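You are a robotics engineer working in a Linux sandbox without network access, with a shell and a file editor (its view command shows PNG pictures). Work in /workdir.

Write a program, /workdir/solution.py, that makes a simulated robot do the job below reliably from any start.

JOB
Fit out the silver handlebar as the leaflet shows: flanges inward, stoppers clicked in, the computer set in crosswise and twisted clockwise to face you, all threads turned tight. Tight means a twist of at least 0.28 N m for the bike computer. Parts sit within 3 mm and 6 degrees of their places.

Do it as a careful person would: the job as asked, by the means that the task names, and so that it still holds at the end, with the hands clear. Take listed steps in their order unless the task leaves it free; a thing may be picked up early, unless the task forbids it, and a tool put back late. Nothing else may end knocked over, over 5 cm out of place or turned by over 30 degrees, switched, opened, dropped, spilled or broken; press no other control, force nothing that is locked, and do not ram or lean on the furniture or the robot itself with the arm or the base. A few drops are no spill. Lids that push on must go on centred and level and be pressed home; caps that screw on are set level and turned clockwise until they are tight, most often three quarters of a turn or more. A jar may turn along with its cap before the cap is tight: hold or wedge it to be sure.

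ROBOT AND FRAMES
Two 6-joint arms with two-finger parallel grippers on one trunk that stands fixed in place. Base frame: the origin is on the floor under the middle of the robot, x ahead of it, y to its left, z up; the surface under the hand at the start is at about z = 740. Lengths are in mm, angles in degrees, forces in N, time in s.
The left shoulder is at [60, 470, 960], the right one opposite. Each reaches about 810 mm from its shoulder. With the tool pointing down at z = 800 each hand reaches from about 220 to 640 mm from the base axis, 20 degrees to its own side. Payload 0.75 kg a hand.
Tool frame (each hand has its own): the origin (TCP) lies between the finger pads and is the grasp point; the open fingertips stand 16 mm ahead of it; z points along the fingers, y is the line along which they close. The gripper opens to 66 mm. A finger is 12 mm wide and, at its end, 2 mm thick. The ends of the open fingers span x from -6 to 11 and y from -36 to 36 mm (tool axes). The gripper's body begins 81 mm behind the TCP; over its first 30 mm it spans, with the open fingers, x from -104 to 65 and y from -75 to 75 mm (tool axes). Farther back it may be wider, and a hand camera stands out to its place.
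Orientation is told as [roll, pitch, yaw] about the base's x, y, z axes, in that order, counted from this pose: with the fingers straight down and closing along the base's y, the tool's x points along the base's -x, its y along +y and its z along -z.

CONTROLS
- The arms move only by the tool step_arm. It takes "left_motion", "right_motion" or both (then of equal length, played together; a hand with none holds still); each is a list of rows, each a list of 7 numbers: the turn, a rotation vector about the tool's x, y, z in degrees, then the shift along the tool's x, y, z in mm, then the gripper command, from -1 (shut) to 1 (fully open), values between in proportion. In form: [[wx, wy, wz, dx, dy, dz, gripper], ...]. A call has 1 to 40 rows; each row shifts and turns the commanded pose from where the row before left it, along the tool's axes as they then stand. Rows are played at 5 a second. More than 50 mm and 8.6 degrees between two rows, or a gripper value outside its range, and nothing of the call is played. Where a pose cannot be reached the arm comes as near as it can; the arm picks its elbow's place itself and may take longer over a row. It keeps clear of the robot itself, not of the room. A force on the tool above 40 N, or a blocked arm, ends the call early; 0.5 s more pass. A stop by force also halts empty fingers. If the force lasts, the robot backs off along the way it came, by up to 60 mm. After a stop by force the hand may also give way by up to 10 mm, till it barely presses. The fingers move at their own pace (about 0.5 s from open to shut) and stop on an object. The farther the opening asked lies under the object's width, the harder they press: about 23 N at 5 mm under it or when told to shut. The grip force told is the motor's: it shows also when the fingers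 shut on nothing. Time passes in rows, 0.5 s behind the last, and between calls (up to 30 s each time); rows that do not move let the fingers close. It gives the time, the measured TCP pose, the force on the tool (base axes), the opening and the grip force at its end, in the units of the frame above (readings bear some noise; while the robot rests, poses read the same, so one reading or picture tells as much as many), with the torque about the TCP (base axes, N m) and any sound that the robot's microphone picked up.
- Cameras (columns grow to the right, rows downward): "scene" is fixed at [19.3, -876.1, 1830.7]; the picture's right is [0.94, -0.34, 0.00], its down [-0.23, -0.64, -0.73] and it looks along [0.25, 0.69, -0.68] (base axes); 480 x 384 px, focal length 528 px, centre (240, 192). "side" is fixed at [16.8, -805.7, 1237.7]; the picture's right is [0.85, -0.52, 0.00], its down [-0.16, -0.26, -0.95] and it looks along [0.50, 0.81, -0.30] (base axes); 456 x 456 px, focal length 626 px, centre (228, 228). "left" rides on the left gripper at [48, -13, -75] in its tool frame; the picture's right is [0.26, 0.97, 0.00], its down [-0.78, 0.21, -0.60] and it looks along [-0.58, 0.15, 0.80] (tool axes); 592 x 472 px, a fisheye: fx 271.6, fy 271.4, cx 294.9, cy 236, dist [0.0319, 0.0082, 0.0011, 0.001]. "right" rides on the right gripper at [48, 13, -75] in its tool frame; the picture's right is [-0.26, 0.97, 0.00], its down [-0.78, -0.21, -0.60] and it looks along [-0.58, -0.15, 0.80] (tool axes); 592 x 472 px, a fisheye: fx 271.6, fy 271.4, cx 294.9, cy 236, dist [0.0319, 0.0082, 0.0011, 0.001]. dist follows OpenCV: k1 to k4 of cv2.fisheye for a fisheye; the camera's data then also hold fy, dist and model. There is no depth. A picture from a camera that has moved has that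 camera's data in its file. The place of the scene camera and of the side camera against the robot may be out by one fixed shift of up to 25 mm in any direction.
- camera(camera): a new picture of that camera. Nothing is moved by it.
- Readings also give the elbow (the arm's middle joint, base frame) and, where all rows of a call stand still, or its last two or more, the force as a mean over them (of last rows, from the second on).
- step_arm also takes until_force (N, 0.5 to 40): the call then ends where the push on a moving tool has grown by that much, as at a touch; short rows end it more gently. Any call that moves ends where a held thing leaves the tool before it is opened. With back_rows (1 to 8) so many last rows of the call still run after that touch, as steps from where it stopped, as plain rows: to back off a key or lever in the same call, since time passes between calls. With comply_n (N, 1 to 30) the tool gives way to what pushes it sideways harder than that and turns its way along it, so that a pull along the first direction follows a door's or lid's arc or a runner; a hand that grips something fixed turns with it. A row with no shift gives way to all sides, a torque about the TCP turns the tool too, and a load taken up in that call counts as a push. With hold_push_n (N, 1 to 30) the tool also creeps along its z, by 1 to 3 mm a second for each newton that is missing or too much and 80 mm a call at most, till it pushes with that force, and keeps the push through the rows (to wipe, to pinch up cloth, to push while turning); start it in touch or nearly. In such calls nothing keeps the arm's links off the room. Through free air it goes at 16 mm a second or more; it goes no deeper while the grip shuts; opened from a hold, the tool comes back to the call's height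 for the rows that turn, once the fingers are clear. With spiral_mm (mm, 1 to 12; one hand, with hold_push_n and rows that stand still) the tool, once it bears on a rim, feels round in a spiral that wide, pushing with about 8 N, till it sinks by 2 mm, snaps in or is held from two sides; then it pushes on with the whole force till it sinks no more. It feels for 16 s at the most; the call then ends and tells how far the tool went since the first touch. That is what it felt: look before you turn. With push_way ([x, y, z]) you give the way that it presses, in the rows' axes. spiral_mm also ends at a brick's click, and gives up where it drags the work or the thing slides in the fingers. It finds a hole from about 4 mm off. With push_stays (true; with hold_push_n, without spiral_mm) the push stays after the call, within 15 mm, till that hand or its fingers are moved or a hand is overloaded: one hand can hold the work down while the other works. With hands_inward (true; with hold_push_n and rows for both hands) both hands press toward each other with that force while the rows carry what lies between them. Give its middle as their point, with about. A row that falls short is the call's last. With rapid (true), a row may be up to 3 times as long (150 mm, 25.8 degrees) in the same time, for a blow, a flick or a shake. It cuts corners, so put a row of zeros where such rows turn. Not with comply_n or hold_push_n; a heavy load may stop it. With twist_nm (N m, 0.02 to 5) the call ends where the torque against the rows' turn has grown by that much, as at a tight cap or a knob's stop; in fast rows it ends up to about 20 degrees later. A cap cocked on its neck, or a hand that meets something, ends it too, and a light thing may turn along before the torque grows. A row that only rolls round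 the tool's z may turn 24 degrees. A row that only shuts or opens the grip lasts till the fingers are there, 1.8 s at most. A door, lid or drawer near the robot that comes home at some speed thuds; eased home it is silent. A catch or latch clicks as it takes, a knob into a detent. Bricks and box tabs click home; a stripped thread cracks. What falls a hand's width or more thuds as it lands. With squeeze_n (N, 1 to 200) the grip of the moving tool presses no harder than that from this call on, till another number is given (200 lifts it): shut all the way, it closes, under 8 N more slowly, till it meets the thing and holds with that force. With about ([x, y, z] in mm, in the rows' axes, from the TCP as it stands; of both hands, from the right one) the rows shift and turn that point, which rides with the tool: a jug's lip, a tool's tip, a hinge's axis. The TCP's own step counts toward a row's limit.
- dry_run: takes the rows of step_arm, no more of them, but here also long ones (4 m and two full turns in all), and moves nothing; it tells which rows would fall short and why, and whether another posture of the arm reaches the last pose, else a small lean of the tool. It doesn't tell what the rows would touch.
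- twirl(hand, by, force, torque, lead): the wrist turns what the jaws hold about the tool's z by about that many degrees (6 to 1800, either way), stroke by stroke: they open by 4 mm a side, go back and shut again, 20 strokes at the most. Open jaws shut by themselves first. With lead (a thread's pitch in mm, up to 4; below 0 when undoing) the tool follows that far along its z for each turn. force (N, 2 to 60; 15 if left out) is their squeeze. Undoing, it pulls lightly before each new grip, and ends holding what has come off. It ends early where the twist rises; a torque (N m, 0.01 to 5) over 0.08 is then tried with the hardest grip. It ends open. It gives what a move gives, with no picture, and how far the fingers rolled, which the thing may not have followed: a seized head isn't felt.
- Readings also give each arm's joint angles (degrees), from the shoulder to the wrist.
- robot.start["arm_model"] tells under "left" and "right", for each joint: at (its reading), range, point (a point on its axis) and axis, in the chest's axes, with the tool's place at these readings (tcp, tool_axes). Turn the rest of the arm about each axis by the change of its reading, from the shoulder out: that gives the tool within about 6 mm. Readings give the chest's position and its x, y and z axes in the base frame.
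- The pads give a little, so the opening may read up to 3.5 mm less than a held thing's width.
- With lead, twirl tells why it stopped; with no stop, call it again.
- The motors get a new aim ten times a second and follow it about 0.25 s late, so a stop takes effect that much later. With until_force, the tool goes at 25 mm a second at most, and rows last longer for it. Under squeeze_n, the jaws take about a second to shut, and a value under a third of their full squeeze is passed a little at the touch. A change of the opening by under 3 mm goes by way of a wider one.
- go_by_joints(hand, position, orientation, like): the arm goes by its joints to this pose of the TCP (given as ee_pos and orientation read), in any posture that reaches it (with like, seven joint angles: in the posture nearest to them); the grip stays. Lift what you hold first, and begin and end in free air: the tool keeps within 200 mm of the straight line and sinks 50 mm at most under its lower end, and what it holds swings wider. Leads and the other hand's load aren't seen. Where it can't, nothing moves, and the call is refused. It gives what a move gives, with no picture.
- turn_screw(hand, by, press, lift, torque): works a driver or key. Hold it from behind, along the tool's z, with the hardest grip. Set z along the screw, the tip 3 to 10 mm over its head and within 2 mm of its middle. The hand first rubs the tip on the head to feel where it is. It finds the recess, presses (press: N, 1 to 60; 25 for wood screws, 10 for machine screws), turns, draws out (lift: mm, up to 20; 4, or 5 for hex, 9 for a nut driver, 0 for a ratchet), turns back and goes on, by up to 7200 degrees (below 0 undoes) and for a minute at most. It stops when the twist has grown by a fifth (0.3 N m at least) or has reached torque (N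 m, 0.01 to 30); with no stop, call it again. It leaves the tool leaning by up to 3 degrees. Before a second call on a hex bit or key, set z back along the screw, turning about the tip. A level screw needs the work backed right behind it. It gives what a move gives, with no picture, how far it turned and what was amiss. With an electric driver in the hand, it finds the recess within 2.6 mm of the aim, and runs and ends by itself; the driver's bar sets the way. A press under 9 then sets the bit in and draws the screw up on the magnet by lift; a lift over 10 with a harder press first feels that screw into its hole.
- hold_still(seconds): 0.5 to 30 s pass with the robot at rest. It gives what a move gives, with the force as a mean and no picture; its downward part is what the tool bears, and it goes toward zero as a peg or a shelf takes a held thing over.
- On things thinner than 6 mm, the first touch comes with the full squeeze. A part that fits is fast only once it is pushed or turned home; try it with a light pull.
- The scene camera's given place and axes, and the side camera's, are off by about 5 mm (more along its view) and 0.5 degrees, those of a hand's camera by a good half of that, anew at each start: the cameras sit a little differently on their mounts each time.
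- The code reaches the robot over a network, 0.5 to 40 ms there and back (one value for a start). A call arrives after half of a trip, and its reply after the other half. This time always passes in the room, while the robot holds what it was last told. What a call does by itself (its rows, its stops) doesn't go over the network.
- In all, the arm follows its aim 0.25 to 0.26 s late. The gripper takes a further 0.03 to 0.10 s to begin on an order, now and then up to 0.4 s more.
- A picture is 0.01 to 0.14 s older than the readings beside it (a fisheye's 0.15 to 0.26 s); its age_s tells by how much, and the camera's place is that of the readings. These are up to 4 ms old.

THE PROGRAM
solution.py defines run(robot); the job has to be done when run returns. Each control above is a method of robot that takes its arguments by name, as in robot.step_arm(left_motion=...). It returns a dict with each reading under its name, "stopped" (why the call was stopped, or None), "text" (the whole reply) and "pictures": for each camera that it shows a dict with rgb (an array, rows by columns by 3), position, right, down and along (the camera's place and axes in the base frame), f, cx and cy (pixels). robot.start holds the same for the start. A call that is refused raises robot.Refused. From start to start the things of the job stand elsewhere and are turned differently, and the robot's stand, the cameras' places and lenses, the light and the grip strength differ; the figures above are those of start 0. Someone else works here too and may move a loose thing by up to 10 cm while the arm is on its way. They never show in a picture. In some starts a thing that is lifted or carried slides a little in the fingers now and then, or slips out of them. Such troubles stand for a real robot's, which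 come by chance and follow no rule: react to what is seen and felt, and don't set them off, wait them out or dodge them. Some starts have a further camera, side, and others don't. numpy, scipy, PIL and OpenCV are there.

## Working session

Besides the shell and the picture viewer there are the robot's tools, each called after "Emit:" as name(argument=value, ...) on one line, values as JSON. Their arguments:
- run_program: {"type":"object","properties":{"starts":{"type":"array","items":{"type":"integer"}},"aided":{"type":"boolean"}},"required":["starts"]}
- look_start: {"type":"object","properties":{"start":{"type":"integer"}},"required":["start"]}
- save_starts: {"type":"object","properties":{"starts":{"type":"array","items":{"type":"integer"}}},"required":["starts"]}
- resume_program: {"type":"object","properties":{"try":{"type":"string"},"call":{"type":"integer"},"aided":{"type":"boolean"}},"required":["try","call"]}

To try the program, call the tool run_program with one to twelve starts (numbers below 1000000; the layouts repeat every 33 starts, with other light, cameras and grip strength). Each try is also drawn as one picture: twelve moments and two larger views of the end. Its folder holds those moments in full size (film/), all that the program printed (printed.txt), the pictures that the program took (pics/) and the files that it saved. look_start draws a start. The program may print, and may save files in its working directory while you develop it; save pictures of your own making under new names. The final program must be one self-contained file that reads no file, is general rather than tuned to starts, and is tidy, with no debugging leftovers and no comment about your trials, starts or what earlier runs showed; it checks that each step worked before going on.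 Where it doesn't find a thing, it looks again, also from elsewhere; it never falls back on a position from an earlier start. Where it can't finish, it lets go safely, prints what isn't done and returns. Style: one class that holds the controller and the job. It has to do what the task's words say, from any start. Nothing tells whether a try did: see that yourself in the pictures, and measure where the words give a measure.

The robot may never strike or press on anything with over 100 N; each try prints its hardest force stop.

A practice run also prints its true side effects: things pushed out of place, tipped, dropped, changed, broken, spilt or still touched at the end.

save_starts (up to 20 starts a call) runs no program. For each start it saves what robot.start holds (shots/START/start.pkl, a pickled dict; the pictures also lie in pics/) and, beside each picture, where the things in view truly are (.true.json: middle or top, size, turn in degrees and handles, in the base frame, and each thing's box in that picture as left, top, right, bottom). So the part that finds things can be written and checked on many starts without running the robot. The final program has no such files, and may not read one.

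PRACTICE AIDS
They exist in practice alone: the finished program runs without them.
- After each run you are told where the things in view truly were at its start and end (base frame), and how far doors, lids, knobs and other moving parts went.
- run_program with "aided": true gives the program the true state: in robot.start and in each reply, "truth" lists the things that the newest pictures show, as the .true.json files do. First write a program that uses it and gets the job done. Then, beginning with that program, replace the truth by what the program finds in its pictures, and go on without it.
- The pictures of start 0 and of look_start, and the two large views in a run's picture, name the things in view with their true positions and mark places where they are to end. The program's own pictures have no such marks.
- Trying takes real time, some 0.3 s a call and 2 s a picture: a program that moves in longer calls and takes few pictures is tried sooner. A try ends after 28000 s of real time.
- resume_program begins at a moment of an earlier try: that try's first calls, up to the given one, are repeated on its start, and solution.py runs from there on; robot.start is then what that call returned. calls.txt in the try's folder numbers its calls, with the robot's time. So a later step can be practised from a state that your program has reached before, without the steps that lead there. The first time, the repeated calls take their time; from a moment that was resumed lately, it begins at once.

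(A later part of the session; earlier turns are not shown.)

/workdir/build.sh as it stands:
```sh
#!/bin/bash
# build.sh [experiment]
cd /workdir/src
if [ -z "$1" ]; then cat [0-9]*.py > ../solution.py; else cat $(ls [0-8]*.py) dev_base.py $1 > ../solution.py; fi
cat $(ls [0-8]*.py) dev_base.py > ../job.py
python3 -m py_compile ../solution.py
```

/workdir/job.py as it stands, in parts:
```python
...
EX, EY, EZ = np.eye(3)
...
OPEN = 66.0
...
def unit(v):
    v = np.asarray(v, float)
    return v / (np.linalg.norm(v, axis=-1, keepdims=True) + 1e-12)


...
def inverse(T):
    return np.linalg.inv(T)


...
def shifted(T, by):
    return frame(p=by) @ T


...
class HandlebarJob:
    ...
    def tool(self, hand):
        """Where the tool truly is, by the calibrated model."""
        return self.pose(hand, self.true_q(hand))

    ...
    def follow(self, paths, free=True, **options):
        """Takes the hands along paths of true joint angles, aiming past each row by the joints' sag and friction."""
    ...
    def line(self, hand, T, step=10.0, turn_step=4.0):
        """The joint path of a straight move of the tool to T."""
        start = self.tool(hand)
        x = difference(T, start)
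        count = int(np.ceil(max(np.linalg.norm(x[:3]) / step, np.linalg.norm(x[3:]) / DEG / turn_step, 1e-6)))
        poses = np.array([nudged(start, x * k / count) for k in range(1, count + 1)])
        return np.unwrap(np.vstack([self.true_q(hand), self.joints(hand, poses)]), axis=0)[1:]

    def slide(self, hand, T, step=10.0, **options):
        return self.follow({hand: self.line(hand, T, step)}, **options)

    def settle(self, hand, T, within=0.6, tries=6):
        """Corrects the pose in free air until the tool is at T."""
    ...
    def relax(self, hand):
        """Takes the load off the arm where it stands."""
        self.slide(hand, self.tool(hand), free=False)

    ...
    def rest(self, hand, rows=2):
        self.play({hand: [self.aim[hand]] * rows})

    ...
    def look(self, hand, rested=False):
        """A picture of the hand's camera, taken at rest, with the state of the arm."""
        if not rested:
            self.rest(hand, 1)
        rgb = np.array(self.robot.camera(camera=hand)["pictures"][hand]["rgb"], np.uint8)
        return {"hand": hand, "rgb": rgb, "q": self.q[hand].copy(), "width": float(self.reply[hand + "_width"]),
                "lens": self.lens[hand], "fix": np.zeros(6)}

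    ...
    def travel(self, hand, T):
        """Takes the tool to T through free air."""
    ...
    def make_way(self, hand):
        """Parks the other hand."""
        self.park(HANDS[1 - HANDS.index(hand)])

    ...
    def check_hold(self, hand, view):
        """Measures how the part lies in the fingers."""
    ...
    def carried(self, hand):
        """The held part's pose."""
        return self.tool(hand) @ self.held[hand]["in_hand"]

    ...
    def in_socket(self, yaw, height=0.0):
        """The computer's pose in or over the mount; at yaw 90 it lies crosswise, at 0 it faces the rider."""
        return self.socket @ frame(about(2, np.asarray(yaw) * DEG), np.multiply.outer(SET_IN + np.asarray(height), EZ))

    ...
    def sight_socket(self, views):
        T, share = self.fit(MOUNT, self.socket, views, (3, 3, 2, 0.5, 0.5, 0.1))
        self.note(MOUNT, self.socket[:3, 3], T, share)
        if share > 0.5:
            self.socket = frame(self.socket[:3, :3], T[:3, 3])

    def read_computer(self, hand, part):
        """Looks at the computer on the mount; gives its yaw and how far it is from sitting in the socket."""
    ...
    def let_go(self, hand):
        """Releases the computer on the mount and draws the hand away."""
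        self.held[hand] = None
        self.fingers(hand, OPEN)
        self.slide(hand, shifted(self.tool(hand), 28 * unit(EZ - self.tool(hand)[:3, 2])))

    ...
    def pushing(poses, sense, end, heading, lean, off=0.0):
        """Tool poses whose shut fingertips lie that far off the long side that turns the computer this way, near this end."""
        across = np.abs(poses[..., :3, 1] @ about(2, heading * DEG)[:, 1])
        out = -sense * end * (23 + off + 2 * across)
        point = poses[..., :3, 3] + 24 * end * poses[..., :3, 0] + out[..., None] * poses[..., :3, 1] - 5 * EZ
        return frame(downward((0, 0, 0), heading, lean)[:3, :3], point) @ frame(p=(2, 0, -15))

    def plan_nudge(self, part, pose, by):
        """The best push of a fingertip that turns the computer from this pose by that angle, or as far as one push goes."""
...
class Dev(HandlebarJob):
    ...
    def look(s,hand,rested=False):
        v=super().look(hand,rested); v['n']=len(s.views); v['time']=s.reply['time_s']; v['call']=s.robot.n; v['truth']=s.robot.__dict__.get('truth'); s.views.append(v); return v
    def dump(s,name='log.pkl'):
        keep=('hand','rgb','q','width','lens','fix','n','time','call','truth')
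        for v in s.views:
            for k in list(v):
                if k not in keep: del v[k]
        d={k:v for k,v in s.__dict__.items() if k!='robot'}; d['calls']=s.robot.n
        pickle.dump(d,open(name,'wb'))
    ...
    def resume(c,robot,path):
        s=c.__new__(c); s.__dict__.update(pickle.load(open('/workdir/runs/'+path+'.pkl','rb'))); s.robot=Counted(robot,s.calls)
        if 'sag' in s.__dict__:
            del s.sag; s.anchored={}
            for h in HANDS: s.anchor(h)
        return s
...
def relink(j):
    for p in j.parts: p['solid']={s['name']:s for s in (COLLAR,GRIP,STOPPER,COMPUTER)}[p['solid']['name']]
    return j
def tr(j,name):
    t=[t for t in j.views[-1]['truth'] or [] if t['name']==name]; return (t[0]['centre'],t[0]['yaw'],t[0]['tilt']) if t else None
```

Emit:
resume_program(try="020_start28", call=75, aided=true)

```text
start 28: the program ran to its end; ended at 174 s after 70 calls; force stops 2, the hardest at 55 N; side effects: hb computer is still touched; picture: runs/026_start28/film.png
truly, at the start (base frame, mm): lock collar middle [284.0, 338.0, 772.0], turned -173.0 degrees; lock collar middle [310.0, 152.0, 772.0], turned 8.0 degrees; flanged grip middle [297.0, 245.0, 772.0], turned 4.0 degrees; lock collar middle [308.0, -142.0, 772.0], turned -173.0 degrees; lock collar middle [336.0, -328.0, 772.0], turned 8.0 degrees; flanged grip middle [322.0, -235.0, 772.0], turned 4.0 degrees; bar end stopper middle [418.0, 36.0, 761.0], turned -66.0 degrees; bar end stopper middle [423.0, -390.0, 753.0], turned 61.0 degrees; bike computer middle [313.0, -51.0, 750.0], turned -35.0 degrees; left grip rest middle [302.0, 208.0, 756.0], turned -82.0 degrees; right grip rest middle [327.0, -272.0, 756.0], turned -81.0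 degrees; handlebar leaflet middle [654.0, 18.0, 873.0], turned -102.0 degrees
truly, at the end (base frame, mm): lock collar middle [284.0, 338.0, 772.0], turned -173.0 degrees; lock collar middle [310.0, 152.0, 772.0], turned 8.0 degrees; flanged grip middle [297.0, 245.0, 772.0], turned 4.0 degrees; lock collar middle [336.0, -328.0, 772.0], turned 8.0 degrees; flanged grip middle [322.0, -235.0, 772.0], turned 4.0 degrees; bar end stopper middle [418.0, 36.0, 761.0], turned -66.0 degrees; bar end stopper middle [423.0, -390.0, 753.0], turned 61.0 degrees; bike computer middle [568.0, -15.0, 887.0], turned -101.0 degrees; handlebar leaflet middle [654.0, 18.0, 873.0], turned -102.0 degrees; cassette lockring middle [298.0, 672.0, 765.0], turned -90.0 degrees; sprocket spacer middle [380.0, 692.0, 767.0], turned -90.0 degrees; sprocket spacer middle [450.0, 656.0, 767.0], turned -90.0 degrees; eleven tooth sprocket middle [298.0, 757.0, 766.0], turned -90.0 degrees; left grip rest middle [302.0, 208.0, 756.0], turned -82.0 degrees; right grip rest middle [327.0, -272.0, 756.0], turned -81.0 degrees; sprocket spacer middle [380.0, 764.0, 767.0], turned -90.0 degrees
] F [-2.3, -2.0, 6.2] Tq 0.07 ([568.0, -15.0, 888.0], -50.0, 0) 
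ccw43 [1.  0.5 0.5] [-0.3 -0.5 42.8] F [-2.6, -2.0, 9.1] Tq -0.08 ([568.0, -15.0, 888.0], -47.0, 0) 
ccw46 [1.6 0.3 0.3] [ 0.3 -0.8 44.9] F [-3.5, -1.3, 3.4] Tq -0.91 ([568.0, -15.0, 888.0], -47.0, 0) 
ccw49 [ 2.5 -0.3 -0.1] [ 1.1 -1.1 47.6] F [-5.9, -3.1, 2.1] Tq -1.42 ([568.0, -15.0, 888.0], -47.0, 0) 
ccw52 [ 3.1 -0.5  0. ] [ 1.6 -0.9 49.9] F [-6.7, -3.4, 1.5] Tq -1.7 ([568.0, -15.0, 888.0], -47.0, 0) 
ccw56 [ 3.6 -1.1 -0.1] [ 2.  -1.2 53.5] F [-5.3, -0.8, 3.7] Tq -1.81 ([568.0, -15.0, 888.0], -47.0, 0) 
ccw62 [5.4 0.5 0.1] [ 1.5 -1.9 59.1] F [0.1, 3.5, -0.5] Tq -2.06 ([568.0, -15.0, 888.0], -47.0, 0) 
ccw70 [7.3 1.7 1.1] [ 1.6 -2.2 66.3] F [2.7, 8.0, -1.2] Tq -2.25 ([568.0, -15.0, 888.0], -47.0, 0) 
cw60 [5.4 0.8 1.9] [-0.1 -1.8 58.8] F [12.2, 10.5, -1.8] Tq -0.24 ([568.0, -15.0, 888.0], -47.0, 0) 
cw40 [6.1 0.2 1.7] [-0.1 -1.9 39.5] F [3.8, 1.2, -0.7] Tq 0.04 ([568.0, -15.0, 888.0], -63.0, 0) 
pull [1.3 0.4 2.7] [-0.1 -0.1 40.5] F [9.7, 9.7, -13.3] Tq -0.03 ([568.0, -15.0, 888.0], -53.0, 0) 
ccw55 [1.2 0.5 2.3] [ 0.  -1.1 54.5] F [-4.7, -3.4, 1.1] Tq -0.01 ([568.0, -15.0, 888.0], -38.0, 0) 
ccw65 [1.2 0.5 2.1] [-0.1 -0.6 64.8] F [-4.6, -3.1, 0.7] Tq -0.05 ([568.0, -15.0, 888.0], -28.0, 0) 
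ccw70 [1.  0.6 2.3] [-0.3 -1.1 69.4] F [-4.2, -1.5, 0.1] Tq -0.04 ([568.0, -15.0, 888.0], -24.0, 1) 
ccw73 [1.  0.7 2.2] [-0.4 -0.6 72.6] F [-3.8, -2.2, -0.2] Tq -0.01 ([568.0, -15.0, 888.0], -20.0, 0) 
ccw76 [0.8 0.6 2.1] [-0.3 -0.6 75.6] F [-5.5, -2.8, 0.3] Tq -0.01 ([568.0, -15.0, 888.0], -17.0, 0) 
ccw80 [0.8 0.8 2.1] [-0.3 -0.7 79.5] F [-6.3, -4.1, 0.2] Tq -0.02 ([568.0, -15.0, 888.0], -13.0, 0) 
cw40 [1.7 0.6 1.8] [-0.  -0.6 39.7] F [-3.5, -4.4, 0.5] Tq 0.08  
cw10 [ 1.9 -0.4  1.4] [ 0.3 -0.7 10.4] F [-1.0, -3.6, -0.3] Tq 0.03  
cw0 [ 1.9 -0.4  1.4] [ 0.3 -0.6  0.1] F [-3.0, -5.1, 0.5] Tq 0.06  
cw-5 [ 1.4 -1.1  1.1] [ 0.8 -1.9 -4. ] F [13.5, 9.9, 1.7] Tq -0.07  
cw-9 [ 0.  -1.7  0.8] [ 2.3 -2.3 -6.8] F [24.0, 16.9, -6.1] Tq -0.03  
  STOPPED 144 stopped in row 3 (right hand): the force on the tool passed its limit at 55 N (the readings are from after the stop); the commanded pose is now the me
cw-13 [-1.3 -0.7  0.1] [ 4.3 -2.8 -9.4] F [4.3, 4.0, -2.8] Tq -0.3  
  STOPPED 145 stopped in row 3 (right hand): the force on the tool passed its limit at 46 N (the readings are from after the stop); the commanded pose is now the me
cw-16 [-1.4 -0.5 -0.1] [  4.6  -3.2 -10.3] F [3.9, 3.0, -3.1] Tq -0.27
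```

```bash
cd /workdir; cat > src/e11.py <<'E'
def run(robot):
    j=relink(Dev.resume(robot,'020_start28/held'))
    try: body(j)
    finally: j.dump()
def body(j):
    h='right'; part=j.held[h]; j.rest(h)
    j.travel(h,j.in_socket(30,28)@inverse(part['in_hand'])); v=j.look(h); j.check_hold(h,v); j.sight_socket([v])
    at=lambda yaw,z: j.in_socket(yaw,z)@inverse(part['in_hand'])
    def rep(tag,look=True):
        r=j.reply
        if look: j.look(h)
        T=inverse(j.in_socket(0))@j.carried(h); e=Rotation.from_matrix(T[:3,:3]).as_euler('xyz',degrees=True)
        print(tag,T[:3,3].round(1),e.round(1),'F',r[h+'_force'],'Tq',r[h+'_wrist_torque'][2],tr(j,'bike computer') if look else '',j.heard); j.heard=''
    def do(T,step=5,ts=3): j.follow({h:j.line(h,T,step,ts)},free=False)
    j.slide(h,at(30,8)); j.settle(h,at(30,8)); do(at(30,-5),2.5); rep('in')
    do(at(22,-3)); rep('cw'); do(at(22,3)); rep('lift'); do(at(32,3)); rep('32'); do(at(40,1)); rep('40'); do(at(45,-3)); rep('45')
    part['yaw']=45; part['seat']='mount'; j.relax(h); j.let_go(h); j.read_computer(h,part)
    def push(a,b,z=-2):
        pose=j.in_socket(a); pl=j.plan_nudge(part,pose,b-a); how=pl['how']; h=pl['hand']; j.make_way(h); sg=np.sign(b-a); print(h,how[1:])
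        j.opening[h]=0; T=shifted(j.pushing(pose,*how,6),z*EZ)
        j.travel(h,shifted(T,25*unit(EZ-T[:3,2]))); j.slide(h,T,5); j.settle(h,T)
        for y in np.linspace(a,b,3):
            T=shifted(j.pushing(j.in_socket(y),*how,0),z*EZ); j.slide(h,T,2,free=False); j.look(h); print('%.1f'%y,tr(j,'bike computer'),(j.tool(h)-T)[:3,3],j.heard)
        T=shifted(j.tool(h),8*sg*how[1]*-j.in_socket(y)[:3,1]); j.slide(h,T,4); j.slide(h,shifted(T,25*unit(EZ-T[:3,2]))); j.opening[h]=OPEN; j.read_computer(h,part)
    push(part['yaw'],part['yaw']+14)
    push(part['yaw'],part['yaw']+14)
    push(part['yaw'],part['yaw']-6)
    push(part['yaw'],part['yaw']+16)
E
./build.sh e11.py
```

```text
(no output)
```

Emit:
resume_program(try="020_start28", call=75, aided=true)

```text
start 28: the program ran to its end; ended at 224 s after 116 calls; force stops 0; side effects: none; picture: runs/027_start28/film.png
truly, at the start (base frame, mm): lock collar middle [284.0, 338.0, 772.0], turned -173.0 degrees; lock collar middle [310.0, 152.0, 772.0], turned 8.0 degrees; flanged grip middle [297.0, 245.0, 772.0], turned 4.0 degrees; lock collar middle [308.0, -142.0, 772.0], turned -173.0 degrees; lock collar middle [336.0, -328.0, 772.0], turned 8.0 degrees; flanged grip middle [322.0, -235.0, 772.0], turned 4.0 degrees; bar end stopper middle [418.0, 36.0, 761.0], turned -66.0 degrees; bar end stopper middle [423.0, -390.0, 753.0], turned 61.0 degrees; bike computer middle [313.0, -51.0, 750.0], turned -35.0 degrees; left grip rest middle [302.0, 208.0, 756.0], turned -82.0 degrees; right grip rest middle [327.0, -272.0, 756.0], turned -81.0 degrees; handlebar leaflet middle [654.0, 18.0, 873.0], turned -102.0 degrees
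truly, at the end (base frame, mm): lock collar middle [284.0, 338.0, 772.0], turned -173.0 degrees; lock collar middle [310.0, 152.0, 772.0], turned 8.0 degrees; flanged grip middle [297.0, 245.0, 772.0], turned 4.0 degrees; lock collar middle [308.0, -142.0, 772.0], turned -173.0 degrees; lock collar middle [336.0, -328.0, 772.0], turned 8.0 degrees; flanged grip middle [322.0, -235.0, 772.0], turned 4.0 degrees; bar end stopper middle [418.0, 36.0, 761.0], turned -66.0 degrees; bar end stopper middle [423.0, -390.0, 753.0], turned 61.0 degrees; bike computer middle [568.0, -15.0, 888.0], turned -57.0 degrees; handlebar leaflet middle [654.0, 18.0, 873.0], turned -102.0 degrees; finned pad middle [400.0, -561.0, 771.0], turned -90.0 degrees; finned pad middle [400.0, -613.0, 771.0], turned -90.0 degrees; pad board middle [400.0, -585.0, 752.0], turned -90.0 degrees; left grip rest middle [302.0, 208.0, 756.0], turned -82.0 degrees; right grip rest middle [327.0, -272.0, 756.0], turned -81.0 degrees
in [0.4 0.5 0.1] [-0.2 -0.2 30.1] F [-3.4, -1.7, 8.4] Tq 0.03 ([568.0, -15.0, 888.0], -60.0, 0) 
cw [0.1 0.7 0.2] [-0.1 -0.2 22.5] F [-8.4, -8.5, -0.1] Tq 0.12 ([568.0, -15.0, 888.0], -68.0, 0) 
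lift [-0.3  0.6  0.5] [-0.   0.1 22.5] F [-0.2, -1.7, -8.0] Tq -0.11 ([568.0, -15.0, 888.0], -68.0, 0) 
32 [0.1 0.4 0.3] [-0.1  0.1 32. ] F [4.1, 6.6, -1.3] Tq -0.09 ([568.0, -15.0, 888.0], -58.0, 0) 
40 [ 2.2 -0.8 -0. ] [ 1.1 -0.6 38.9] F [6.0, 7.7, -0.5] Tq -1.4 ([568.0, -15.0, 888.0], -57.0, 0) 
45 [ 3.5 -1.4 -0.2] [ 1.8 -0.7 43. ] F [-1.0, 2.5, -0.8] Tq -1.93 ([568.0, -15.0, 888.0], -57.0, 0) 
  read 32.7 [-0.86  0.35  0.23] [-0.01  0.46] 1.0 ([568.0, -15.0, 888.0], -57.0, 0)
left (-1, np.float64(-43.61653231458904), 36)
32.7 ([568.0, -15.0, 888.0], -57.0, 0) [1.35 0.77 1.2 ] 
39.7 ([568.0, -15.0, 888.0], -57.0, 0) [ 3.13  4.73 -0.21] 
46.7 ([568.0, -15.0, 888.0], -57.0, 0) [ 4.9   9.47 -2.68] 
  read 32.4 [-0.08 -1.11 -0.74] [ 0.6  -0.28] 1.0 ([568.0, -15.0, 888.0], -57.0, 0)
left (-1, np.float64(-43.61653231458904), 36)
32.4 ([568.0, -15.0, 888.0], -57.0, 0) [0.82 1.46 0.59] 
39.4 ([568.0, -15.0, 888.0], -57.0, 0) [ 1.5   3.51 -1.8 ] 
46.4 ([568.0, -15.0, 888.0], -57.0, 0) [ 2.72  7.81 -5.03] 
  read 32.4 [ 0.01 -1.2  -0.62] [ 0.58 -0.32] 1.0 ([568.0, -15.0, 888.0], -57.0, 0)
left (1, np.float64(-58.61653231458904), 44)
32.4 ([568.0, -15.0, 888.0], -57.0, 0) [-0.12  0.29  4.51] 
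29.4 ([568.0, -15.0, 888.0], -57.0, 0) [-1.07 -0.49  4.79] 
26.4 ([568.0, -15.0, 888.0], -58.0, 0) [-1.38 -0.74  4.7 ] 
  read 31.7 [-0.22 -0.95 -0.75] [ 0.69 -0.34] 1.0 ([568.0, -15.0, 888.0], -58.0, 0)
left (-1, np.float64(-43.61653231458904), 36)
31.7 ([568.0, -15.0, 888.0], -58.0, 0) [0.83 1.2  1.22] 
39.7 ([568.0, -15.0, 888.0], -57.0, 0) [ 1.54  3.31 -2.63] 
47.7 ([568.0, -15.0, 888.0], -57.0, 0) [ 3.65  8.96 -5.02] 
  read 32.4 [ 0.16 -1.18 -0.49] [ 0.55 -0.31] 1.0 ([568.0, -15.0, 888.0], -57.0, 0)
```

```bash
cd /workdir && ls && wc -l src/*.py && cat build.sh && cat src/00_head.py src/10_arm.py
```

```text
__pycache__
build.sh
cal_006_start0.pkl
cal_006_start13.pkl
cal_006_start24.pkl
cal_006_start3.pkl
cal_006_start41.pkl
cal_006_start55.pkl
ed.py
fit0.py
fit_005_start1.pkl
fit_005_start7.pkl
geo0.py
job.py
kin0.py
lib0.py
mont.py
mounts.pkl
o1.txt
o2.txt
pics
pts_0.pkl
pts_13.pkl
pts_24.pkl
pts_3.pkl
pts_41.pkl
pts_55.pkl
runs
sfm.py
sfm_005_start1.pkl
sfm_005_start7.pkl
shots
solution.py
src
src_bak1
start0
survey.py
survey.txt
t1.py
t10.py
t11.py
t12.py
t13.py
t14.py
t2.py
t3.py
t4.py
t5.py
t6.py
t7.py
t8.py
t9.py
util.py
view
   132 src/00_head.py
    79 src/05_shapes.py
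    76 src/06_room.py
   213 src/10_arm.py
    96 src/20_calib.py
   102 src/30_vision.py
    94 src/35_find.py
   210 src/40_plan.py
    59 src/45_survey.py
    95 src/50_pick.py
   147 src/55_bar.py
   238 src/60_computer.py
    49 src/dev_base.py
    29 src/e1.py
    18 src/e10.py
    28 src/e11.py
    24 src/e2.py
    37 src/e3.py
    11 src/e4.py
    35 src/e5.py
    20 src/e6.py
    32 src/e7.py
    19 src/e8.py
     8 src/e9.py
    35 src/ex_lib.py
  1886 total
#!/bin/bash
# build.sh [experiment]
cd /workdir/src
if [ -z "$1" ]; then cat [0-9]*.py > ../solution.py; else cat $(ls [0-8]*.py) dev_base.py $1 > ../solution.py; fi
cat $(ls [0-8]*.py) dev_base.py > ../job.py
python3 -m py_compile ../solution.py
"""Fits out the handlebar: collar, grip, collar and stopper on each side, then the computer."""
import cv2
import numpy as np
from scipy.ndimage import gaussian_filter, gaussian_filter1d, label, maximum_filter, maximum_filter1d, minimum_filter1d
from scipy.sparse.csgraph import dijkstra
from scipy.spatial.transform import Rotation

HANDS = ("right", "left")
SIDE = {"right": -1.0, "left": 1.0}
EX, EY, EZ = np.eye(3)
DEG = np.pi / 180
TABLE = 740.0
OPEN = 66.0
RELEASE = 43.0

# Poses of the left hand, which the right one mirrors: position, yaw and lean.
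SURVEY = [((330, 300, 1040), 0, 0), ((400, 170, 990), 0, -15), ((420, 200, 1000), 60, 0), ((430, 400, 950), 90, 0),
          ((430, 420, 930), 90, 30), ((330, 380, 900), 30, 10), ((330, 200, 940), 0, 25), ((320, 230, 930), -60, 0),
          ((380, 250, 980), -100, -15), ((280, 160, 960), 0, -10)]
PARKED = ((300, 490, 1040), 0, 0)


def unit(v):
    v = np.asarray(v, float)
    return v / (np.linalg.norm(v, axis=-1, keepdims=True) + 1e-12)


def turn(v):
    """Rotation matrices of rotation vectors."""
    return Rotation.from_rotvec(np.array(v, float)).as_matrix()


def turn_of(R):
    return Rotation.from_matrix(np.array(R, float)).as_rotvec()


def about(axis, angle):
    """Rotation matrices about the coordinate axis 0, 1 or 2."""
    angle = np.asarray(angle, float)
    R = np.zeros(angle.shape + (3, 3))
    i, j = (axis + 1) % 3, (axis + 2) % 3
    R[..., axis, axis] = 1
    R[..., i, i] = R[..., j, j] = np.cos(angle)
    R[..., j, i] = np.sin(angle)
    R[..., i, j] = -np.sin(angle)
    return R


def frame(R=np.eye(3), p=(0, 0, 0)):
    R, p = np.asarray(R, float), np.asarray(p, float)
    T = np.zeros(np.broadcast_shapes(R.shape[:-2], p.shape[:-1]) + (4, 4))
    T[..., :3, :3], T[..., :3, 3], T[..., 3, 3] = R, p, 1
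    return T


def axis_frame(p, z, y):
    """The frame at p with this z axis and its y axis as near as can be to y."""
    z = unit(z)
    x = unit(np.cross(y, z))
    return frame(np.stack([x, np.cross(z, x), z], -1), p)


def inverse(T):
    return np.linalg.inv(T)


def apply(T, points):
    return np.asarray(points, float) @ T[:3, :3].T + T[:3, 3]


def shifted(T, by):
    return frame(p=by) @ T


def nudged(T, x):
    """T shifted by x[:3] and turned about its own origin by x[3:], both in the outer axes."""
    return frame(turn(x[3:6]) @ T[:3, :3], T[:3, 3] + x[:3])


def difference(A, B):
    """The nudge that takes B to A."""
    return np.r_[A[:3, 3] - B[:3, 3], turn_of(A[:3, :3] @ B[:3, :3].T)]


def wrap(angle):
    return (angle + np.pi) % (2 * np.pi) - np.pi


def downward(p, yaw=0.0, lean=0.0):
    """A tool pose: fingers down, leant away from the camera's side, then turned about the vertical."""
    return frame(about(2, yaw * DEG) @ about(1, np.pi - lean * DEG), p)


def holding(part, along=0.0, roll=0.0, pitch=0.0, depth=3.0):
    """The tool pose whose pads lie across the part's z axis, with the camera on the side that this axis points to."""
    across = np.array([[0, -1, 0], [0, 0, -1], [1, 0, 0]])
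    return part @ frame(about(2, roll * DEG) @ across @ about(1, pitch * DEG), along * EZ) @ frame(p=(-3.5, 0, -depth))


def flush(pitch, depth):
    """Where along a collar or a stopper's head the pads lie when no finger stands out ahead of it."""
    sin, cos = np.sin(pitch * DEG), np.cos(pitch * DEG)
    return 4.3 - max(6 * cos + (15 - depth) * sin, (11.5 - 0.24 * depth) * cos - 8 * sin)


def clasping(flip, lean, along, roll=0.0, depth=6.0):
    """The tool pose, in the computer's frame, whose pads lie on its long sides."""
    return frame(about(0, roll * DEG), (along, 0, -depth)) @ downward((0, 0, 0), flip, lean) @ frame(p=(-3.5, 0, -6))


def to_pixels(lens, points):
    """Pixels of points that are given in the frame of a fisheye camera."""
    r = np.hypot(points[..., 0], points[..., 1]) + 1e-9
    angle = np.arctan2(r, points[..., 2])
    scale = angle * np.polyval(np.r_[lens["dist"][::-1], 1], angle ** 2) / r
    return np.stack([lens["cx"] + lens["f"] * scale * points[..., 0],
                     lens["cy"] + lens["fy"] * scale * points[..., 1]], -1)


def to_rays(lens, pixels):
    x, y = (pixels[..., 0] - lens["cx"]) / lens["f"], (pixels[..., 1] - lens["cy"]) / lens["fy"]
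    r = angle = np.hypot(x, y) + 1e-9
    for _ in range(6):
        angle = r / np.polyval(np.r_[lens["dist"][::-1], 1], angle ** 2)
    return np.stack([np.sin(angle) * x / r, np.sin(angle) * y / r, np.cos(angle)], -1)


def sample(image, pixels):
    flat = pixels.reshape(-1, pixels.shape[-2], 2).astype(np.float32)
    values = cv2.remap(image, flat, None, cv2.INTER_LINEAR, borderMode=cv2.BORDER_REPLICATE)
    return values.reshape(pixels.shape[:-1] + image.shape[2:])


class HandlebarJob:
    SEAT_SPREAD = np.r_[4, 4, 5, np.full(3, 0.3 * DEG)]
    FRICTION = np.array([0.2, 0.55, 0.37, 0.09, 0.07, 0.25]) * DEG
    STIFFNESS = np.array([80, 150, 150, 70, 85, 11]) * 1000.0
    WEIGHT_GIVE = np.array([[0, 1.6, 0, 0, 0, 0], [0, 0.55, 2.0, 0, 0, 0], [0, 1.4, 0, 9.0, 4.7, 60]]) * DEG / 1000
    VIEW_SPREAD = np.r_[np.full(3, 0.4), np.full(3, 0.06 * DEG)]

    def __init__(self, robot):
        self.robot = robot
        self.reply, self.heard = robot.start, ""
        self.shoulder, self.limits, self.q, self.aim = {}, {}, {}, {}
        self.offset, self.mount, self.lens = {}, {}, {}
        self.opening = dict.fromkeys(HANDS, OPEN)
        self.stand, self.socket, self.ends, self.stand_blocks = None, None, {}, ROOM
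        self.fixed, self.fixtures, self.rests = ROOM, ROOM, []
        self.parts, self.held = [], dict.fromkeys(HANDS)
        for hand in HANDS:
            self.learn_arm(hand)

    # ------------------------------------------------------------------ kinematics

    def learn_arm(self, hand):
        start = self.robot.start
        model = start["arm_model"][hand]
        point = np.array(model["point"])
        self.shoulder[hand] = point[1] + start["chest position"]
        self.links = np.linalg.norm([point[3] - point[1], point[5] - point[3], model["tcp"] - point[5]], axis=1)
        self.offset[hand] = np.zeros(6)
        self.q[hand] = self.joints(hand, self.reading(hand))
        self.anchor(hand)
        used = [0, 1, 3, 4, 5, 6]
        zero = (self.q[hand] - np.array(model["at"])[used] * DEG) * [0, 1, 1, 0, 0, 0]
        self.limits[hand] = (np.array(model["range"])[used] * DEG).T + zero
        picture = start["pictures"][hand]
        self.lens[hand] = {k: np.array(picture[k], float) for k in ("f", "fy", "cx", "cy", "dist")}
        self.mount[hand] = inverse(self.reading(hand)) @ axis_frame(picture["position"], picture["along"], picture["down"])

    def reading(self, hand):
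        R = Rotation.from_euler("xyz", self.reply[hand + "_orientation"], degrees=True).as_matrix()
        return frame(R @ about(1, np.pi), self.reply[hand + "_ee_pos"])

    def chain(self, hand, q):
        """Elbow, wrist, tool pose and joint axes for one or many sets of joint angles."""
        q = np.asarray(q, float)
        waist = about(2, q[..., 0])
        upper = waist @ about(1, q[..., 1])
        fore = upper @ about(1, q[..., 2])
        rolled = fore @ about(2, q[..., 3])
        R = rolled @ about(1, q[..., 4]) @ about(2, q[..., 5])
        elbow = self.shoulder[hand] + self.links[0] * upper[..., 2]
        wrist = elbow + self.links[1] * fore[..., 2]
        axes = np.stack([waist[..., 2], waist[..., 1], waist[..., 1], fore[..., 2], rolled[..., 1], R[..., 2]], -2)
        return elbow, wrist, frame(R, wrist + self.links[2] * R[..., 2]), axes

    def pose(self, hand, q):
        return self.chain(hand, q)[2]

    def jacobian(self, hand, q):
        elbow, wrist, T, axes = self.chain(hand, q)
        pivots = np.array([self.shoulder[hand]] * 2 + [elbow] + [wrist] * 3)
        return np.vstack([np.cross(axes, T[:3, 3] - pivots).T, axes.T])

    def joints(self, hand, T):
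        """Joint angles for one or many tool poses; out of reach, the elbow's angle is zero."""
        a, b, c = self.links
        w = T[..., :3, 3] - c * T[..., :3, 2] - self.shoulder[hand]
        reach = np.linalg.norm(w, axis=-1)
        waist = np.arctan2(w[..., 1], w[..., 0])
        bend = np.arccos(np.clip((reach ** 2 - a * a - b * b) / (2 * a * b), -1, 1))
        lift = np.arccos(w[..., 2] / reach) - np.arctan2(b * np.sin(bend), a + b * np.cos(bend))
        R = np.swapaxes(about(2, waist) @ about(1, lift + bend), -1, -2) @ T[..., :3, :3]
        return np.stack([waist, lift, bend, np.arctan2(R[..., 1, 2], R[..., 0, 2]),
                         np.arccos(np.clip(R[..., 2, 2], -1, 1)), np.arctan2(R[..., 2, 1], -R[..., 2, 0])], -1)

    def true_q(self, hand):
        return self.q[hand] + self.offset[hand]

    def tool(self, hand):
        """Where the tool truly is, by the calibrated model."""
        return self.pose(hand, self.true_q(hand))

    # ------------------------------------------------------------------ motion

    def take(self, reply):
        self.reply = reply
        for hand in HANDS:
            self.q[hand] = self.joints(hand, self.reading(hand))
        self.heard += "".join(line for line in reply["text"].splitlines() if "heard" in line)

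    def play(self, aims, **options):
        """Commands each hand through its list of motor angles, a row for each; tells why it stopped."""
        count = max(len(path) for path in aims.values())
        for first in range(0, count, 40):
            motion = {}
            for hand, path in aims.items():
                rows, before = [], self.pose(hand, self.aim[hand])
                for k in range(first, min(first + 40, count)):
                    self.aim[hand] = np.array(path[min(k, len(path) - 1)], float)
                    after = self.pose(hand, self.aim[hand])
                    step = inverse(before) @ after
                    row = np.r_[turn_of(step[:3, :3]) / DEG, step[:3, 3], 2 * self.opening[hand] / OPEN - 1]
                    rows.append([round(float(v), 5) for v in row])
                    before = after
                motion[hand + "_motion"] = rows
            self.take(self.robot.step_arm(**motion, **options))
            for hand in aims if self.reply["stopped"] else ():
                self.anchor(hand)
            for hand, part in self.held.items():
                if part is not None and self.reply[hand + "_width"] < part["solid"]["across"] / 2:
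                    self.held[hand] = None
                    raise RuntimeError(f"the {part['solid']['name']} slipped out of the {hand} hand")
            if self.reply["stopped"]:
                break
        return self.reply["stopped"]

    def spaced(self, hand, waypoints, step=35.0, turn_step=8.0):
        """A path through waypoints in joint space, in rows of at most these mm and degrees."""
        path = []
        for a, b in zip(waypoints[:-1], waypoints[1:]):
            T = self.pose(hand, np.linspace(a, b, 9))
            mm = np.linalg.norm(np.diff(T[:, :3, 3], axis=0), axis=1).max()
            angle = np.linalg.norm(turn_of(np.swapaxes(T[:-1, :3, :3], 1, 2) @ T[1:, :3, :3]), axis=1).max()
            count = int(np.ceil(8 * max(mm / step, max(angle, np.abs(b - a).max() / 8) / DEG / turn_step, 1e-6)))
            path += list(np.linspace(a, b, count + 1)[1:])
        return path

    def sag(self, hand, q):
        """By how much the motors' aim has to lie past q to bear the arm's weight."""
        elbow, wrist, T, axes = self.chain(hand, q)
        pivots = np.stack([0 * elbow + self.shoulder[hand]] * 2 + [elbow] + [wrist] * 3, -2)
        weights = (elbow, wrist, wrist + T[..., :3, :3] @ [-10, 0, 100])
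        return sum(give * np.cross(axes, at[..., None, :] - pivots)[..., 2] for give, at in zip(self.WEIGHT_GIVE, weights))

    def anchor(self, hand):
        """After a call that has moved the motors' aim by itself, takes that aim to lie where the arm is."""
        self.aim[hand] = self.q[hand] + self.sag(hand, self.q[hand])

    def follow(self, paths, free=True, **options):
        """Takes the hands along paths of true joint angles, aiming past each row by the joints' sag and friction."""
        aims, before = {}, {}
        for hand, path in paths.items():
            path = np.vstack([self.q[hand], np.array(path) - self.offset[hand]])
            way = np.tanh(np.diff(path, axis=0) / (0.06 * DEG))
            aims[hand] = self.spaced(hand, np.vstack([self.aim[hand], path[1:] + self.sag(hand, path[1:]) + self.FRICTION * way]), 48, 8.4)
            before[hand] = path[max(len(path) - 4, 0)]
        stopped = self.play(aims, **options)
        for hand in paths if free and not stopped else ():
            q = self.q[hand]
            lag, way = self.aim[hand] - q - self.sag(hand, q), q - before[hand]
            due = np.where(np.abs(way) > 0.2 * DEG, self.FRICTION * np.sign(way), np.clip(lag, -self.FRICTION, self.FRICTION))
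            self.aim[hand] = self.aim[hand] + (due - lag) * np.clip(np.abs(due - lag) / (0.8 * DEG), 0.3, 1)
        return stopped

    def line(self, hand, T, step=10.0, turn_step=4.0):
        """The joint path of a straight move of the tool to T."""
        start = self.tool(hand)
        x = difference(T, start)
        count = int(np.ceil(max(np.linalg.norm(x[:3]) / step, np.linalg.norm(x[3:]) / DEG / turn_step, 1e-6)))
        poses = np.array([nudged(start, x * k / count) for k in range(1, count + 1)])
        return np.unwrap(np.vstack([self.true_q(hand), self.joints(hand, poses)]), axis=0)[1:]

    def slide(self, hand, T, step=10.0, **options):
        return self.follow({hand: self.line(hand, T, step)}, **options)

    def settle(self, hand, T, within=0.6, tries=6):
        """Corrects the pose in free air until the tool is at T."""
        for _ in range(tries):
            miss = difference(T, self.tool(hand))
            if np.linalg.norm(miss[:3]) < within and np.linalg.norm(miss[3:]) < within * DEG:
                return True
            self.slide(hand, T)
        return False

    def press(self, hand, T, force, at):
        """Has the tool, which something holds back at T, bear on it at that point with this force and no other."""
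        q = self.joints(hand, T)
        give = self.jacobian(hand, q).T @ np.r_[force, np.cross(at - T[:3, 3], force)] / self.STIFFNESS
        return self.follow({hand: q + give * np.linspace(0, 1, 5)[:, None]}, free=False)

    def relax(self, hand):
        """Takes the load off the arm where it stands."""
        self.slide(hand, self.tool(hand), free=False)

    def feel_in(self, hand, way, push, spiral):
        """Feels for a hole in a spiral while pushing this way."""
        way = [float(v) for v in way @ self.tool(hand)[:3, :3]]
        self.play({hand: [self.aim[hand]] * 3}, hold_push_n=push, spiral_mm=spiral, push_way=way)
        self.anchor(hand)

    def rest(self, hand, rows=2):
        self.play({hand: [self.aim[hand]] * rows})

    def fingers(self, hand, opening, **options):
        """Opens or shuts the fingers; gives the width they end at."""
        self.opening[hand] = opening
        self.play({hand: [self.aim[hand]] * 3}, **options)
        return self.reply[hand + "_width"]

    # ------------------------------------------------------------------ pictures

    def look(self, hand, rested=False):
        """A picture of the hand's camera, taken at rest, with the state of the arm."""
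        if not rested:
            self.rest(hand, 1)
        rgb = np.array(self.robot.camera(camera=hand)["pictures"][hand]["rgb"], np.uint8)
        return {"hand": hand, "rgb": rgb, "q": self.q[hand].copy(), "width": float(self.reply[hand + "_width"]),
                "lens": self.lens[hand], "fix": np.zeros(6)}

    def camera(self, view):
        hand = view["hand"]
        return nudged(self.pose(hand, view["q"] + self.offset[hand]) @ self.mount[hand], view["fix"])
```

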